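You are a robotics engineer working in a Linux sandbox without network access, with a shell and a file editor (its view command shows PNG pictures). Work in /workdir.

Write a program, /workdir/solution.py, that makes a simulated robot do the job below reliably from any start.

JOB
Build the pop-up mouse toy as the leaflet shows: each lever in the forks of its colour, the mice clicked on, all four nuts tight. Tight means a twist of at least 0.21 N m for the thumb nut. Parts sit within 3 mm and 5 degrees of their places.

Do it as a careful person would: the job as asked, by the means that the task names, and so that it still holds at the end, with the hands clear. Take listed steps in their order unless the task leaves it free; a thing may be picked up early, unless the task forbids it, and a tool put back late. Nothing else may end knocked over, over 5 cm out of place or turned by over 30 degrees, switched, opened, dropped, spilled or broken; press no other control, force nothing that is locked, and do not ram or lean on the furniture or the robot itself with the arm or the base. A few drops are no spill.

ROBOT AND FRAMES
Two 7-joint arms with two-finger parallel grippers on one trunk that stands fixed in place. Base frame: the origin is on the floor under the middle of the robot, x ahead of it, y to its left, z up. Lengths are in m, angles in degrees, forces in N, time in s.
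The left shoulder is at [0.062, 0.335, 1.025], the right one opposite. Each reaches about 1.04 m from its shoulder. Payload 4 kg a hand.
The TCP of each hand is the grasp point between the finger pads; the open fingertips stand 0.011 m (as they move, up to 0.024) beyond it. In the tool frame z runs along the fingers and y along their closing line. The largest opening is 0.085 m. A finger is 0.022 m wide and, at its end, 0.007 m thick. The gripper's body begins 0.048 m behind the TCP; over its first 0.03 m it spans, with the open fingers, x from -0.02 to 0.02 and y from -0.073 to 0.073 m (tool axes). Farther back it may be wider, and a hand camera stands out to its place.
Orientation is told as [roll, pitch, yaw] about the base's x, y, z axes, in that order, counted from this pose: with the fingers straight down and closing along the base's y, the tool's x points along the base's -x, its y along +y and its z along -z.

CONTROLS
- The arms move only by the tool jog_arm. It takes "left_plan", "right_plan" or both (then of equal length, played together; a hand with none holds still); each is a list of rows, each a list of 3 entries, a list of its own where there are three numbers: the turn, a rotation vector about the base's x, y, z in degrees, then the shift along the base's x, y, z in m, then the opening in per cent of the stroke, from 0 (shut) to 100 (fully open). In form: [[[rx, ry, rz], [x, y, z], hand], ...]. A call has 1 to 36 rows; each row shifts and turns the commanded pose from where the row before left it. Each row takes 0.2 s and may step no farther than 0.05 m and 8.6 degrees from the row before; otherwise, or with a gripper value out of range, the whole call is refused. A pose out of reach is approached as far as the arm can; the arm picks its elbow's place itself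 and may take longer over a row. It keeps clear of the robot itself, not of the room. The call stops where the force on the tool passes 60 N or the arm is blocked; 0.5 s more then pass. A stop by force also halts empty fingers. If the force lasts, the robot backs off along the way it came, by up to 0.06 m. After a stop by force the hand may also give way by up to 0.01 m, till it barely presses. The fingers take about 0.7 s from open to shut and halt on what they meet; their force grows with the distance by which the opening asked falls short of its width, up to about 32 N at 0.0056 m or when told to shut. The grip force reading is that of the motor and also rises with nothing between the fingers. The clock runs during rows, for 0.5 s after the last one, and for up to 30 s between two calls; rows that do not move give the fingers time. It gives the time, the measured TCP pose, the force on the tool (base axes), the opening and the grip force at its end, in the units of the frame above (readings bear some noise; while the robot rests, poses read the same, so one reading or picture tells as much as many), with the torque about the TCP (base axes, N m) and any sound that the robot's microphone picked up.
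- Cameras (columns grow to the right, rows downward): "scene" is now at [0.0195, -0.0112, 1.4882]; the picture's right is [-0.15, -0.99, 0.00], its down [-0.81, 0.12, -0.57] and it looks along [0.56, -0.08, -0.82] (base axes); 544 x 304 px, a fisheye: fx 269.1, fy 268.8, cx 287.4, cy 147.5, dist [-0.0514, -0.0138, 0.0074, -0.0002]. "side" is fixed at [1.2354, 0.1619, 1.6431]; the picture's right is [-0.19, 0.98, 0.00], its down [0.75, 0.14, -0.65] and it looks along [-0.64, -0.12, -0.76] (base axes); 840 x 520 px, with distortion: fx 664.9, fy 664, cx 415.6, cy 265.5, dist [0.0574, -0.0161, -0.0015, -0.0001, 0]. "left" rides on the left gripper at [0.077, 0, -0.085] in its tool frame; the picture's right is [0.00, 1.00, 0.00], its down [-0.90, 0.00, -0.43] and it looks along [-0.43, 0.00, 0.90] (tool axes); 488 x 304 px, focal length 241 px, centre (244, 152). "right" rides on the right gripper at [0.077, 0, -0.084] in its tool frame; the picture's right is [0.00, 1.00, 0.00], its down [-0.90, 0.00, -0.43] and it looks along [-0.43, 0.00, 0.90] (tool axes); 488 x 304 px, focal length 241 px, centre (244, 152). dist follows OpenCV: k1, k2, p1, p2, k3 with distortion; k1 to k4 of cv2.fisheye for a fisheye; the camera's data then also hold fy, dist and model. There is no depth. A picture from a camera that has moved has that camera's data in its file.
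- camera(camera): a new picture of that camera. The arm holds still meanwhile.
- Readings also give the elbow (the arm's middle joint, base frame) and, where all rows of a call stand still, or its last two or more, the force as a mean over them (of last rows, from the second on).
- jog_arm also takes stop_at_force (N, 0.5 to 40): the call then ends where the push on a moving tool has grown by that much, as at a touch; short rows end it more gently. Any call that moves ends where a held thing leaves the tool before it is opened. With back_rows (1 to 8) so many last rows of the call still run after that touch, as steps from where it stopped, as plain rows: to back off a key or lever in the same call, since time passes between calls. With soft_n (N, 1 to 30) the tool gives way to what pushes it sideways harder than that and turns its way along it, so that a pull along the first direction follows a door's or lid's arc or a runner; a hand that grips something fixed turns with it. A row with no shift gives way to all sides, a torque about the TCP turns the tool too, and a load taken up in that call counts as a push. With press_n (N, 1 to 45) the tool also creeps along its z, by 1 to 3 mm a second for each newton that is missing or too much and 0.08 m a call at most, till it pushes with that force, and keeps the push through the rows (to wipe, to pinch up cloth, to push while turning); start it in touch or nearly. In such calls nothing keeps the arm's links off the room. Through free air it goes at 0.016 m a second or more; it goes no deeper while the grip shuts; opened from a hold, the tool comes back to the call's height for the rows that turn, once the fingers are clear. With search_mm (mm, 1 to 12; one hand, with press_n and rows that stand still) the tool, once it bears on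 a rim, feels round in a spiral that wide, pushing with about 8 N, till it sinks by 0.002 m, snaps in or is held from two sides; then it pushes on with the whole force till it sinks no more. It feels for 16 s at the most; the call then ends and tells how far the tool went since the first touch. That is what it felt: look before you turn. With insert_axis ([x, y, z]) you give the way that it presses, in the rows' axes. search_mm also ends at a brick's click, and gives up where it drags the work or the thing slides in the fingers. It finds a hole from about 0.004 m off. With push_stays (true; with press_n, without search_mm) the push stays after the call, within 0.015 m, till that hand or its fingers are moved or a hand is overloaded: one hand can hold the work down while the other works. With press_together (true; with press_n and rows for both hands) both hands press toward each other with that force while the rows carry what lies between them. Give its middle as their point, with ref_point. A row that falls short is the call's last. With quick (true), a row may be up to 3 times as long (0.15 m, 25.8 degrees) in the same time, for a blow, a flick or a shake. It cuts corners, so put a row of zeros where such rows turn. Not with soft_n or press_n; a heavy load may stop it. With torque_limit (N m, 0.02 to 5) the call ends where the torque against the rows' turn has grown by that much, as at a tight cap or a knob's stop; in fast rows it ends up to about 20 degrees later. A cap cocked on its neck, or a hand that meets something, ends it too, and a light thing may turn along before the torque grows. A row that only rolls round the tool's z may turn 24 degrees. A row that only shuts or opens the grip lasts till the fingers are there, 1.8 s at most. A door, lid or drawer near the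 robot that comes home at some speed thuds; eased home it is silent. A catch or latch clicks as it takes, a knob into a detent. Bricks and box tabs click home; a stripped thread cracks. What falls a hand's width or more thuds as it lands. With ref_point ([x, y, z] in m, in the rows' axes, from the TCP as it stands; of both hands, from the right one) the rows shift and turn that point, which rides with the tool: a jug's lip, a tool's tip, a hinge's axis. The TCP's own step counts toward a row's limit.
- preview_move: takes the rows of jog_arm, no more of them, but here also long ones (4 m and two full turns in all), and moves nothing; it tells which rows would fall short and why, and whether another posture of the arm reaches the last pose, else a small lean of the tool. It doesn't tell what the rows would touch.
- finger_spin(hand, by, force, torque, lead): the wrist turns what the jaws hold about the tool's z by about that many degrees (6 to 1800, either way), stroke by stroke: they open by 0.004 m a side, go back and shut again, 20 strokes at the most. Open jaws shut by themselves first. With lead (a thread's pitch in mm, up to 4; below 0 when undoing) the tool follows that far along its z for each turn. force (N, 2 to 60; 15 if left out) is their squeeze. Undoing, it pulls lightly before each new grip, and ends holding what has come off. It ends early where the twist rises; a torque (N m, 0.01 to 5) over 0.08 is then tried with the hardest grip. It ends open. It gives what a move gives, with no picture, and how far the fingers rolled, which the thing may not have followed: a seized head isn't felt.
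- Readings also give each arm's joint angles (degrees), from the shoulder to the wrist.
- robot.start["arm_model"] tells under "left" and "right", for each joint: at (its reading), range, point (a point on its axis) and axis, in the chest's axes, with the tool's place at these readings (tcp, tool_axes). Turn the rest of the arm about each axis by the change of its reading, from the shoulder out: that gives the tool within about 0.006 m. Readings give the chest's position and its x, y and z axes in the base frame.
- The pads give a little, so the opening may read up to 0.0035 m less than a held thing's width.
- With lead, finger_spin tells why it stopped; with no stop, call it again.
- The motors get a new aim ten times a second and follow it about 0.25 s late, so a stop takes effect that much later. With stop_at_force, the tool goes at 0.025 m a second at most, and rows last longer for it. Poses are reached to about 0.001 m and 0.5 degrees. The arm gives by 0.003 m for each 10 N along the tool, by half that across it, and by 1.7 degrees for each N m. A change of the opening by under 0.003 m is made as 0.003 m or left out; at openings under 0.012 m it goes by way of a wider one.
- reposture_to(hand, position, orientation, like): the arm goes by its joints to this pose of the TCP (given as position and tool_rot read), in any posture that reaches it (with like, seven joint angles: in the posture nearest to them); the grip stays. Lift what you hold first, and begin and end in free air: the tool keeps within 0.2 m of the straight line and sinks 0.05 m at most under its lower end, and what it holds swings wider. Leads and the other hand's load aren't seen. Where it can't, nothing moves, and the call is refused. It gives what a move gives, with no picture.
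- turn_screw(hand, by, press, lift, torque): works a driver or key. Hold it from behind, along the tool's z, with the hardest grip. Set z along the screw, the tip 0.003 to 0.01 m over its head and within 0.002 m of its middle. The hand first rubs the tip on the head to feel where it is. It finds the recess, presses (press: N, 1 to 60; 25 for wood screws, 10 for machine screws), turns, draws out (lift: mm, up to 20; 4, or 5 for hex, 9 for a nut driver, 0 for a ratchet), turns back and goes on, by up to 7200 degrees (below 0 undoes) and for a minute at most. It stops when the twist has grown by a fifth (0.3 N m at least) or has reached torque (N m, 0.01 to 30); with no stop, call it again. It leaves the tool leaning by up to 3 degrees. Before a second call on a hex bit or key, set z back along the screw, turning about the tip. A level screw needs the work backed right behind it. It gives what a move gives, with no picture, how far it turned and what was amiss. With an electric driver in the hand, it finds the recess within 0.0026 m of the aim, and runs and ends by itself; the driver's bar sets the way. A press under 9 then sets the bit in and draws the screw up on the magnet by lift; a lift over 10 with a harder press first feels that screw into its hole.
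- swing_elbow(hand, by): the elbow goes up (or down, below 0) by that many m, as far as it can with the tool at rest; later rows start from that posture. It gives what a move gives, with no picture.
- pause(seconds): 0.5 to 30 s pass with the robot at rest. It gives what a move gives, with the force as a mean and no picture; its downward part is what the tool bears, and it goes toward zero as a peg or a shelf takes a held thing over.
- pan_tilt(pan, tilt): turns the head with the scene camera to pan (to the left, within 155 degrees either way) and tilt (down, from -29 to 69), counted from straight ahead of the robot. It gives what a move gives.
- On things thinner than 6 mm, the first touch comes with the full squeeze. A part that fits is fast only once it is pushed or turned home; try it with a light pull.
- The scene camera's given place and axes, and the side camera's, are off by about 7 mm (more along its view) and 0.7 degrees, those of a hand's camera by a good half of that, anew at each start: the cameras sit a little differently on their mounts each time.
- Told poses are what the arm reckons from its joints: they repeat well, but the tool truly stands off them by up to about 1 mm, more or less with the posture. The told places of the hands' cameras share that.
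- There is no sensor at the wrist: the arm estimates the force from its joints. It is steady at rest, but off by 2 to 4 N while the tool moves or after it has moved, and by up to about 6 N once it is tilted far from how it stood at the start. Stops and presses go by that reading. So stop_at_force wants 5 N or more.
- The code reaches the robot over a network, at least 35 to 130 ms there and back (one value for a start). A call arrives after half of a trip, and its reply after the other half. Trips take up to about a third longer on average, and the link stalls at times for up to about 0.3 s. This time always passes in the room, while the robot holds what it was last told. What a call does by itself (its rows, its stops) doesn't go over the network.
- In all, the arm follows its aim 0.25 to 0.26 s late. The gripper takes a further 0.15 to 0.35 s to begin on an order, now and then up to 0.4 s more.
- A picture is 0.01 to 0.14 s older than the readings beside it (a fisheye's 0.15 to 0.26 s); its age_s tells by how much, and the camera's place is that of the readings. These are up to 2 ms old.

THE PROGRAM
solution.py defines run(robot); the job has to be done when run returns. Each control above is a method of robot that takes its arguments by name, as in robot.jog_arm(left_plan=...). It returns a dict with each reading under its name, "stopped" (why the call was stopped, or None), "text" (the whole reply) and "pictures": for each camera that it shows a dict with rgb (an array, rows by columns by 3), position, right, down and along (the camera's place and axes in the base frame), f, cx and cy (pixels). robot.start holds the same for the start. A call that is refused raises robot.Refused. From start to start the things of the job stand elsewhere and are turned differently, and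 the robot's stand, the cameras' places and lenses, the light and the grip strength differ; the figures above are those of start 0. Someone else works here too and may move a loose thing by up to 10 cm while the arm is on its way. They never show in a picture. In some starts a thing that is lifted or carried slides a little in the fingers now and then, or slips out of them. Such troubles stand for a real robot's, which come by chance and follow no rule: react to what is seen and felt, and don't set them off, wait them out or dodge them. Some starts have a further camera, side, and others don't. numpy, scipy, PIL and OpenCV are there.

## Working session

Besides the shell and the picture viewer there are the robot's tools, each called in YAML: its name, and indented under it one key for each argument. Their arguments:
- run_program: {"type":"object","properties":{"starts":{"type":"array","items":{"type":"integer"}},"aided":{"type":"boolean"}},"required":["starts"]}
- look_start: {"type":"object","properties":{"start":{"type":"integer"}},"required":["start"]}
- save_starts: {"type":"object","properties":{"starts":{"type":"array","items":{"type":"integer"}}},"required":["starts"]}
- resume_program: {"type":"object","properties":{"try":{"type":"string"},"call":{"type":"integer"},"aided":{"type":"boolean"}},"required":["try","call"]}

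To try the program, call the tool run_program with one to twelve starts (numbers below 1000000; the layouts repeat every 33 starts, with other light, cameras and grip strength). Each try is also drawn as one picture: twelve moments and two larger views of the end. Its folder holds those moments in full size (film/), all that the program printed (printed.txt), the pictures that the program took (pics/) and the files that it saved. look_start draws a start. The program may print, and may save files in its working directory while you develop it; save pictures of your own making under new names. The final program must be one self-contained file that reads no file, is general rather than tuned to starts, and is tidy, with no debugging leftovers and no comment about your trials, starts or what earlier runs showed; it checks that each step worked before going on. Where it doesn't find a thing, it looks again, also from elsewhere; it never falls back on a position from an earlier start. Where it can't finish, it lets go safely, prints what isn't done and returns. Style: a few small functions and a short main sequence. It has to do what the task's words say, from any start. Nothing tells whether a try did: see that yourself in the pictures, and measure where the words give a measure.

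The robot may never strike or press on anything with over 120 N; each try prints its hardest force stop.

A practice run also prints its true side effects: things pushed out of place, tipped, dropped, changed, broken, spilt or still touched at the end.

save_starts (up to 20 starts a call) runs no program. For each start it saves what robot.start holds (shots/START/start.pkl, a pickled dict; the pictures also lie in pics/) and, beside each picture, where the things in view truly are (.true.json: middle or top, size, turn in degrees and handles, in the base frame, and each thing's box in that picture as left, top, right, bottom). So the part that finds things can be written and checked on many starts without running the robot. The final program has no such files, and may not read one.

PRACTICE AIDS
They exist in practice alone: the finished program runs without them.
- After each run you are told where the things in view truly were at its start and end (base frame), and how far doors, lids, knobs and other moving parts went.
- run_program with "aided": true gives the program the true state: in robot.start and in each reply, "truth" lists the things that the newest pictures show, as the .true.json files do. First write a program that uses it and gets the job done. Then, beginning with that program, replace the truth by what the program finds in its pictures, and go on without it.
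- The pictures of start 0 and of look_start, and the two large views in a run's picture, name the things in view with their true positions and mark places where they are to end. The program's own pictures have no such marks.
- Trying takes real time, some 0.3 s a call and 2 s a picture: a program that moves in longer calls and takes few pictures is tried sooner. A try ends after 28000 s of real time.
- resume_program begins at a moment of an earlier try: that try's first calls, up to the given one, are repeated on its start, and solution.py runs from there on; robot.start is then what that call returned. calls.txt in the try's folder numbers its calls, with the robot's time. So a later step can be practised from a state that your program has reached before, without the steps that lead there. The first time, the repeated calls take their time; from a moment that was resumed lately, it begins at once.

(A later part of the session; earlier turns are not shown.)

```bash
cd /workdir/dev; export OMP_NUM_THREADS=1 OPENBLAS_NUM_THREADS=1; python ev.py 030_start{202,203,204,205,206,207} | cut -c1-200; grep -h '^seek' ../runs/030_*/log.txt; for s in 202 203 204 205 206 207; do echo $s; grep -h 'finger' ../runs/030_start$s/log.txt | sed 's/.*lead.: [-0-9.]*, //; s/ r\[.*STOP/ /; s/ q\[[^]]*\]//' | cut -c1-170; done
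```

```text
## 030_start202
## 030_start203
  !! see_part: Mishap the mouse is not where it was #200
     @245 nut [ 476 -178  758] base[-155 -136    8] t1 ?; mouse [521 209 770] base[-115  252   18] t1 ? 
## 030_start204
  !! see_held: Mishap the mouse sits askew in the fingers #310
  !! line_up: Mishap the mouse sits askew in the fingers #310
     @359 spacer [ 606 -244  782] base[   3 -250   33] t1 ?; spacer [ 654 -220  782] base[  46 -218   34] t1 ?; mouse [621 395 771] base[-91 383  24] t1 ? 
## 030_start205
  !! grip: Mishap the fingers met something beside the nut #410
     @454  
## 030_start206
## 030_start207
seek ['mouse 0.65 [470.6 396.8 755.0 -0.0 0.1 0.3]']
seek ['nut 0.87 [478.6 -47.6 757.6 0.1 -0.1 -173.4]']
seek ['mouse 0.73 [760.5 85.8 761.0 -88.7 0.5 -95.7]']
seek ['nut 0.86 [764.1 -86.5 757.6 -0.0 -0.0 34.1]']
seek ['mouse 0.74 [545.4 1.1 762.1 -97.7 -24.3 -19.3]']
seek ['nut 0.84 [612.9 -185.6 762.6 -0.1 0.0 22.5]']
seek ['mouse 0.71 [583.7 273.7 766.1 -90.6 -1.5 -32.5]']
seek ['nut 0.79 [613.8 -176.5 762.6 0.1 -0.0 24.4]']
seek ['mouse 0.74 [587.1 173.8 762.2 -97.6 12.9 89.7]']
seek ['nut 0.83 [602.4 73.9 757.6 -0.1 0.0 -12.9]']
seek ['mouse 0.68 [582.6 69.7 761.3 -91.7 0.7 32.8]']
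seek ['nut 0.81 [642.1 -42.1 757.6 -0.0 0.1 26.3]']
202
  #394 t796 finger l  {'by': 1800, 'lead': np.float64(1.25), 'torque': 0.36} p[680.1 162.0 856.5] r[-1.7 4.2 -9.7] F[0.2 2.4 1.2] M[-0.27 -0.01 0.06] g44.1  fingers rolle
  #396 t858 finger l  {'by': 1800, 'lead': np.float64(1.25), 'torque': 0.36} p[680.9 161.6 854.4] r[-1.0 4.5 -9.8] F[1.5 0.1 2.3] M[0.09 0.32 0.01] g42.2  fingers rolled:
  #398 t913 finger l  {'by': 1800, 'lead': np.float64(1.25), 'torque': 0.36} p[680.0 162.1 853.6]  the twist at the wrist rose to the torque asked for fingers rolled: 492
  #414 t1008 finger r  {'by': 1800, 'lead': np.float64(1.25), 'torque': 0.36} p[638.4 -44.0 859.7] r[0.5 0.3 33.3] F[-0.3 -0.5 0.8] M[0.45 -0.02 -0.20] g44.1  fingers rol
  #415 t1067 finger r  {'by': 1800, 'lead': np.float64(1.25), 'torque': 0.36} p[639.3 -43.9 857.5] r[0.6 -0.1 32.9] F[-0.1 -1.1 1.2] M[0.34 -0.06 -0.15] g44.1  fingers ro
  #417 t1133 finger r  {'by': 1800, 'lead': np.float64(1.25), 'torque': 0.36} p[637.1 -45.6 856.9] r[-0.5 -0.5 126.5] F[0.0 -0.5 0.1] M[0.20 -0.11 -0.13] g43.7  fingers r
  #419 t1146 finger r  {'by': 1800, 'lead': np.float64(1.25), 'torque': 0.36} p[636.8 -45.6 857.7]  the twist at the wrist rose to the torque asked for fingers rolled: 1.
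  #435 t1243 finger l  {'by': 1800, 'lead': np.float64(1.25), 'torque': 0.36} p[611.7 173.4 858.5] r[0.5 -0.3 -21.7] F[-0.1 1.2 1.5] M[0.00 -0.02 0.12] g43.3  fingers rol
  #436 t1303 finger l  {'by': 1800, 'lead': np.float64(1.25), 'torque': 0.36} p[611.7 173.8 855.9] r[-0.2 -0.6 -22.2] F[0.6 1.2 2.4] M[-0.08 0.16 -0.02] g44.1  fingers ro
  #438 t1359 finger l  {'by': 1800, 'lead': np.float64(1.25), 'torque': 0.36} p[611.6 174.9 856.1]  the twist at the wrist rose to the torque asked for fingers rolled: 50
  #454 t1453 finger r  {'by': 1800, 'lead': np.float64(1.25), 'torque': 0.36} p[568.8 -30.2 860.4] r[-0.3 0.2 28.0] F[-0.8 -0.6 0.3] M[0.15 -0.16 -0.10] g44.1  fingers ro
  #455 t1513 finger r  {'by': 1800, 'lead': np.float64(1.25), 'torque': 0.36} p[569.5 -30.8 858.3] r[0.5 0.4 27.8] F[0.3 -1.1 0.5] M[0.36 0.11 0.00] g44.1  fingers rolled
  #456 t1566 finger r  {'by': 1800, 'lead': np.float64(1.25), 'torque': 0.36} p[567.8 -29.7 857.5]  the twist at the wrist rose to the torque asked for fingers rolled: 50
203
  #485 t921 finger l  {'by': 1800, 'lead': np.float64(1.25), 'torque': 0.36} p[685.3 60.6 857.3] r[-1.3 3.6 -6.3] F[1.9 0.4 -2.0] M[-0.04 0.32 0.12] g43.2  fingers rolled
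  #486 t981 finger l  {'by': 1800, 'lead': np.float64(1.25), 'torque': 0.36} p[684.1 61.4 855.1] r[-0.6 3.7 -6.3] F[2.2 0.5 -0.7] M[-0.09 0.33 -0.03] g42.1  fingers rolle
  #488 t1037 finger l  {'by': 1800, 'lead': np.float64(1.25), 'torque': 0.36} p[684.1 61.8 853.5]  the twist at the wrist rose to the torque asked for fingers rolled: 502
  #504 t1134 finger r  {'by': 1800, 'lead': np.float64(1.25), 'torque': 0.36} p[680.5 -146.3 857.1] r[0.4 4.2 29.0] F[0.0 -0.1 -1.3] M[0.09 0.06 0.02] g43.2  fingers roll
  #505 t1207 finger r  {'by': 1800, 'lead': np.float64(1.25), 'torque': 0.36} p[679.4 -147.4 853.7] r[0.5 4.2 28.8] F[-0.8 0.5 -1.3] M[-0.20 -0.18 0.13] g42.1  fingers ro
  #507 t1258 finger r  {'by': 1800, 'lead': np.float64(1.25), 'torque': 0.36} p[678.6 -147.6 855.1]  the twist at the wrist rose to the torque asked for fingers rolled: 3
  #522 t1346 finger r  {'by': 1800, 'lead': np.float64(1.25), 'torque': 0.36} p[614.8 62.1 859.9] r[0.0 0.3 47.7] F[0.1 0.6 0.0] M[-0.07 -0.03 0.13] g42.4  fingers rolled
  #523 t1418 finger r  {'by': 1800, 'lead': np.float64(1.25), 'torque': 0.36} p[614.8 61.9 858.4] r[0.5 -0.3 46.9] F[0.0 -0.1 -0.7] M[0.00 0.22 0.36] g42.4  fingers rolle
  #524 t1468 finger r  {'by': 1800, 'lead': np.float64(1.25), 'torque': 0.36} p[614.8 62.0 857.7]  the twist at the wrist rose to the torque asked for fingers rolled: 373
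  #539 t1557 finger r  {'by': 1800, 'lead': np.float64(1.25), 'torque': 0.36} p[608.5 -145.3 860.6] r[-0.8 -0.5 8.0] F[-0.6 0.5 -0.4] M[0.05 -0.07 0.12] g42.4  fingers ro
  #540 t1616 finger r  {'by': 1800, 'lead': np.float64(1.25), 'torque': 0.36} p[608.2 -145.9 859.4] r[-0.8 -0.2 7.6] F[-0.1 0.0 0.2] M[0.09 0.12 0.13] g42.4  fingers roll
  #541 t1670 finger r  {'by': 1800, 'lead': np.float64(1.25), 'torque': 0.36} p[608.4 -146.0 857.7]  the twist at the wrist rose to the torque asked for fingers rolled: 5
204
!! see_held: Mishap the mouse sits askew in the fingers
!! line_up: Mishap the mouse sits askew in the fingers
!! build: Mishap the mouse sits askew in the fingers
  #497 t1027 finger l  {'by': 1800, 'lead': np.float64(1.25), 'torque': 0.36} p[714.9 97.8 859.3] r[-0.9 -0.3 -0.2] F[0.9 0.1 0.9] M[-0.03 0.17 0.09] g42.0  fingers rolle
  #498 t1088 finger l  {'by': 1800, 'lead': np.float64(1.25), 'torque': 0.36} p[715.8 98.4 856.2] r[-0.4 -0.4 -0.8] F[0.2 1.1 0.5] M[-0.13 0.09 -0.07] g42.0  fingers roll
  #500 t1142 finger l  {'by': 1800, 'lead': np.float64(1.25), 'torque': 0.36} p[714.4 98.2 856.2]  the twist at the wrist rose to the torque asked for fingers rolled: 502
  #516 t1237 finger r  {'by': 1800, 'lead': np.float64(1.25), 'torque': 0.36} p[679.0 -107.5 858.7] r[1.0 0.4 25.4] F[-0.5 -1.3 1.9] M[0.23 0.07 0.06] g42.0  fingers roll
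  #517 t1297 finger r  {'by': 1800, 'lead': np.float64(1.25), 'torque': 0.36} p[677.8 -108.4 857.0] r[0.0 0.2 25.5] F[-0.7 0.0 2.9] M[0.08 0.01 0.11] g42.0  fingers rolle
  #519 t1362 finger r  {'by': 1800, 'lead': np.float64(1.25), 'torque': 0.36} p[677.9 -108.5 856.7]  the twist at the wrist rose to the torque asked for fingers rolled: 5
  #549 t1496 finger l  {'by': 1800, 'lead': np.float64(1.25), 'torque': 0.36} p[648.9 110.7 857.2] r[-2.2 4.0 -11.4] F[-0.6 0.2 1.8] M[-0.02 0.03 0.02] g42.0  fingers rol
  #551 t1560 finger l  {'by': 1800, 'lead': np.float64(1.25), 'torque': 0.36} p[649.7 111.0 855.0] r[-2.4 4.0 -11.6] F[0.4 0.1 0.8] M[-0.03 0.11 0.00] g42.0  fingers roll
  #553 t1617 finger l  {'by': 1800, 'lead': np.float64(1.25), 'torque': 0.36} p[648.6 111.1 856.4]  the twist at the wrist rose to the torque asked for fingers rolled: 50
  #569 t1714 finger r  {'by': 1800, 'lead': np.float64(1.25), 'torque': 0.36} p[599.6 -92.2 859.8] r[0.9 0.4 16.2] F[0.4 -0.1 2.9] M[0.11 0.23 0.13] g43.9  fingers rolled
  #570 t1774 finger r  {'by': 1800, 'lead': np.float64(1.25), 'torque': 0.36} p[598.2 -91.6 857.8] r[0.2 0.0 16.1] F[1.4 -2.0 2.4] M[0.36 0.29 0.11] g43.9  fingers rolled
  #571 t1829 finger r  {'by': 1800, 'lead': np.float64(1.25), 'torque': 0.36} p[597.7 -92.0 856.2]  the twist at the wrist rose to the torque asked for fingers rolled: 50
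205
  #397 t796 finger l  {'by': 1800, 'lead': np.float64(1.25), 'torque': 0.36} p[714.6 106.1 859.1] r[-0.7 0.1 -6.7] F[-1.6 -0.3 0.1] M[-0.01 -0.13 0.03] g43.7  fingers rol
  #398 t855 finger l  {'by': 1800, 'lead': np.float64(1.25), 'torque': 0.36} p[715.4 106.4 857.7] r[0.4 0.4 -6.8] F[-1.1 0.5 -1.0] M[-0.04 -0.12 -0.06] g43.7  fingers rol
  #400 t921 finger l  {'by': 1800, 'lead': np.float64(1.25), 'torque': 0.36} p[715.0 106.8 858.1]  the twist at the wrist rose to the torque asked for fingers rolled: 542
!! grip: Mishap the fingers met something beside the nut
!! build: Mishap the fingers met something beside the nut
  #477 t1121 finger r  {'by': 1800, 'lead': np.float64(1.25), 'torque': 0.36} p[655.4 -94.5 861.2] r[-0.4 -0.5 24.2] F[-0.7 0.2 -1.1] M[0.10 -0.34 0.24] g42.1  fingers ro
  #478 t1181 finger r  {'by': 1800, 'lead': np.float64(1.25), 'torque': 0.36} p[656.0 -94.8 859.3] r[-0.2 0.0 24.0] F[-0.3 0.5 -0.4] M[0.02 -0.25 0.06] g42.1  fingers rol
  #479 t1245 finger r  {'by': 1800, 'lead': np.float64(1.25), 'torque': 0.36} p[655.5 -95.1 859.3]  the twist at the wrist rose to the torque asked for fingers rolled: 55
  #507 t1369 finger l  {'by': 1800, 'lead': np.float64(1.25), 'torque': 0.36} p[649.7 124.8 860.2] r[-0.5 0.1 -27.1] F[-0.1 -0.6 -0.1] M[0.24 0.03 -0.02] g43.7  fingers r
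  #508 t1429 finger l  {'by': 1800, 'lead': np.float64(1.25), 'torque': 0.36} p[649.8 124.0 857.7] r[0.5 0.2 -17.6] F[-1.5 0.0 -0.3] M[-0.03 -0.18 0.03] g43.7  fingers ro
  #509 t1483 finger l  {'by': 1800, 'lead': np.float64(1.25), 'torque': 0.36} p[648.9 125.1 856.5]  the twist at the wrist rose to the torque asked for fingers rolled: 50
  #525 t1577 finger r  {'by': 1800, 'lead': np.float64(1.25), 'torque': 0.36} p[589.3 -75.4 861.0] r[0.3 -0.4 23.3] F[-1.8 1.1 -0.7] M[0.09 -0.51 0.22] g42.1  fingers rol
  #526 t1638 finger r  {'by': 1800, 'lead': np.float64(1.25), 'torque': 0.36} p[588.9 -74.6 859.3] r[-0.7 -0.8 22.9] F[0.5 0.3 0.1] M[0.05 -0.19 0.18] g42.1  fingers roll
  #527 t1702 finger r  {'by': 1800, 'lead': np.float64(1.25), 'torque': 0.36} p[589.0 -75.5 857.2]  the twist at the wrist rose to the torque asked for fingers rolled: 55
206
  #393 t822 finger l  {'by': 1800, 'lead': np.float64(1.25), 'torque': 0.36} p[677.7 212.2 860.9] r[-0.5 -0.8 -10.3] F[1.1 1.9 -1.0] M[-0.34 0.12 0.00] g44.0  fingers rol
  #394 t895 finger l  {'by': 1800, 'lead': np.float64(1.25), 'torque': 0.36} p[676.9 213.0 859.8] r[-1.1 -0.4 -10.9] F[0.3 1.9 1.4] M[-0.29 0.04 0.01] g44.0  fingers roll
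  #395 t946 finger l  {'by': 1800, 'lead': np.float64(1.25), 'torque': 0.36} p[677.5 212.9 858.8]  the twist at the wrist rose to the torque asked for fingers rolled: 374
  #411 t1041 finger r  {'by': 1800, 'lead': np.float64(1.25), 'torque': 0.36} p[676.6 3.4 860.5] r[-0.4 0.3 44.9] F[1.1 -1.0 1.5] M[0.02 0.19 0.19] g44.0  fingers rolled:
  #412 t1100 finger r  {'by': 1800, 'lead': np.float64(1.25), 'torque': 0.36} p[676.9 2.5 859.4] r[0.7 0.1 44.8] F[2.9 -1.0 1.7] M[0.02 0.55 -0.05] g43.6  fingers rolled:
  #413 t1166 finger r  {'by': 1800, 'lead': np.float64(1.25), 'torque': 0.36} p[676.7 1.7 857.4]  the twist at the wrist rose to the torque asked for fingers rolled: 578.
  #447 t1311 finger l  {'by': 1800, 'lead': np.float64(1.25), 'torque': 0.36} p[609.7 212.6 861.3] r[-0.6 0.5 -20.3] F[1.6 0.3 -0.4] M[-0.15 0.20 -0.04] g42.0  fingers ro
  #448 t1371 finger l  {'by': 1800, 'lead': np.float64(1.25), 'torque': 0.36} p[610.0 212.2 860.6] r[0.6 0.5 -20.7] F[0.7 0.4 1.1] M[-0.03 0.11 -0.01] g42.0  fingers roll
  #449 t1438 finger l  {'by': 1800, 'lead': np.float64(1.25), 'torque': 0.36} p[609.8 212.9 860.6]  the twist at the wrist rose to the torque asked for fingers rolled: 60
  #450 t1490 finger l  {'by': -540, 'lead': np.float64(-1.25)} p[609.2 213.1 862.0] r[-0.7 1.2 -55.4] F[1.3 1.8 -2.7] M[-0.25 0.12 -0.07] g42.0  fingers rolled: -540.0 | 
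  #451 t1536 finger l  {'by': 1800, 'lead': np.float64(1.25), 'torque': 0.36} p[608.1 213.2 860.9]  the twist at the wrist rose to the torque asked for fingers rolled: 52
  #452 t1590 finger l  {'by': -540, 'lead': np.float64(-1.25)} p[607.5 214.0 863.3] r[0.3 1.5 2.4] F[0.2 -0.5 -1.7] M[0.00 0.13 -0.07] g42.0  fingers rolled: -540.0 | str
  #453 t1634 finger l  {'by': 1800, 'lead': np.float64(1.25), 'torque': 0.36} p[607.1 214.0 860.8]  the twist at the wrist rose to the torque asked for fingers rolled: 52
  #454 t1699 finger l  {'by': -540, 'lead': np.float64(-1.25)} p[606.3 214.3 862.9] r[-1.1 -0.5 -110.9] F[-0.1 1.2 -0.8] M[-0.21 -0.02 -0.07] g42.0  fingers rolled: -540.
  #455 t1746 finger l  {'by': 1800, 'lead': np.float64(1.25), 'torque': 0.36} p[606.4 214.5 862.5]  the twist at the wrist rose to the torque asked for fingers rolled: 54
  #456 t1792 finger l  {'by': -540, 'lead': np.float64(-1.25)} p[603.0 215.3 864.2] r[-1.2 0.2 -55.1] F[0.1 0.7 -3.2] M[-0.13 0.02 -0.16] g42.0  fingers rolled: -540.0 | 
  #457 t1838 finger l  {'by': 1800, 'lead': np.float64(1.25), 'torque': 0.36} p[602.4 214.8 863.6]  the twist at the wrist rose to the torque asked for fingers rolled: 52
  #468 t1865 finger l  {'by': 1800, 'lead': np.float64(1.25), 'torque': 0.36} p[604.0 215.0 854.8]  the twist at the wrist rose to the torque asked for fingers rolled: 1.
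  #488 t1970 finger r  {'by': 1800, 'lead': np.float64(1.25), 'torque': 0.36} p[578.3 8.4 860.1] r[-0.3 -0.3 33.7] F[3.3 -0.7 2.2] M[-0.04 0.37 0.20] g44.0  fingers rolle
  #489 t2030 finger r  {'by': 1800, 'lead': np.float64(1.25), 'torque': 0.36} p[578.2 8.4 857.5] r[0.0 0.2 33.8] F[3.2 -1.3 2.0] M[-0.06 0.53 0.22] g43.6  fingers rolled:
  #490 t2083 finger r  {'by': 1800, 'lead': np.float64(1.25), 'torque': 0.36} p[577.5 7.9 856.2]  the twist at the wrist rose to the torque asked for fingers rolled: 501.
207
  #486 t900 finger l  {'by': 1800, 'lead': np.float64(1.25), 'torque': 0.36} p[681.0 181.7 860.3] r[0.6 0.5 -3.1] F[0.4 -0.8 -0.7] M[0.13 -0.11 0.05] g42.4  fingers rolle
  #487 t960 finger l  {'by': 1800, 'lead': np.float64(1.25), 'torque': 0.36} p[680.6 182.0 859.0] r[0.3 0.3 -3.1] F[-1.2 -1.5 -1.5] M[0.32 -0.25 0.04] g42.4  fingers roll
  #488 t1014 finger l  {'by': 1800, 'lead': np.float64(1.25), 'torque': 0.36} p[681.0 181.8 857.8]  the twist at the wrist rose to the torque asked for fingers rolled: 51
  #504 t1108 finger r  {'by': 1800, 'lead': np.float64(1.25), 'torque': 0.36} p[689.2 -26.8 859.4] r[0.5 -0.3 47.2] F[1.6 -1.0 -2.5] M[0.10 0.12 -0.10] g44.1  fingers rol
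  #505 t1168 finger r  {'by': 1800, 'lead': np.float64(1.25), 'torque': 0.36} p[687.1 -27.3 858.1] r[-0.3 -0.6 47.1] F[1.4 -1.4 -3.1] M[0.22 0.19 -0.14] g44.1  fingers ro
  #506 t1234 finger r  {'by': 1800, 'lead': np.float64(1.25), 'torque': 0.36} p[687.6 -27.3 856.7]  the twist at the wrist rose to the torque asked for fingers rolled: 57
  #532 t1352 finger l  {'by': 1800, 'lead': np.float64(1.25), 'torque': 0.36} p[613.5 178.5 860.1] r[0.8 0.8 -24.1] F[-1.2 0.1 -0.5] M[0.03 -0.20 0.09] g42.4  fingers rol
  #533 t1425 finger l  {'by': 1800, 'lead': np.float64(1.25), 'torque': 0.36} p[614.5 178.9 857.8] r[1.0 0.0 -24.6] F[-0.4 0.3 0.9] M[0.17 0.01 -0.02] g42.4  fingers roll
  #534 t1465 finger l  {'by': 1800, 'lead': np.float64(1.25), 'torque': 0.36} p[614.3 178.7 857.3]  the twist at the wrist rose to the torque asked for fingers rolled: 32
  #550 t1561 finger r  {'by': 1800, 'lead': np.float64(1.25), 'torque': 0.36} p[617.9 -28.4 859.5] r[0.5 -0.5 30.3] F[2.1 -1.0 -2.5] M[0.42 0.28 -0.40] g42.4  fingers rol
  #551 t1621 finger r  {'by': 1800, 'lead': np.float64(1.25), 'torque': 0.36} p[617.1 -28.1 857.2] r[-0.4 -0.4 30.2] F[1.1 -1.1 -2.9] M[0.21 -0.06 0.05] g42.4  fingers ro
  #552 t1674 finger r  {'by': 1800, 'lead': np.float64(1.25), 'torque': 0.36} p[616.7 -28.8 857.0]  the twist at the wrist rose to the torque asked for fingers rolled: 47
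```

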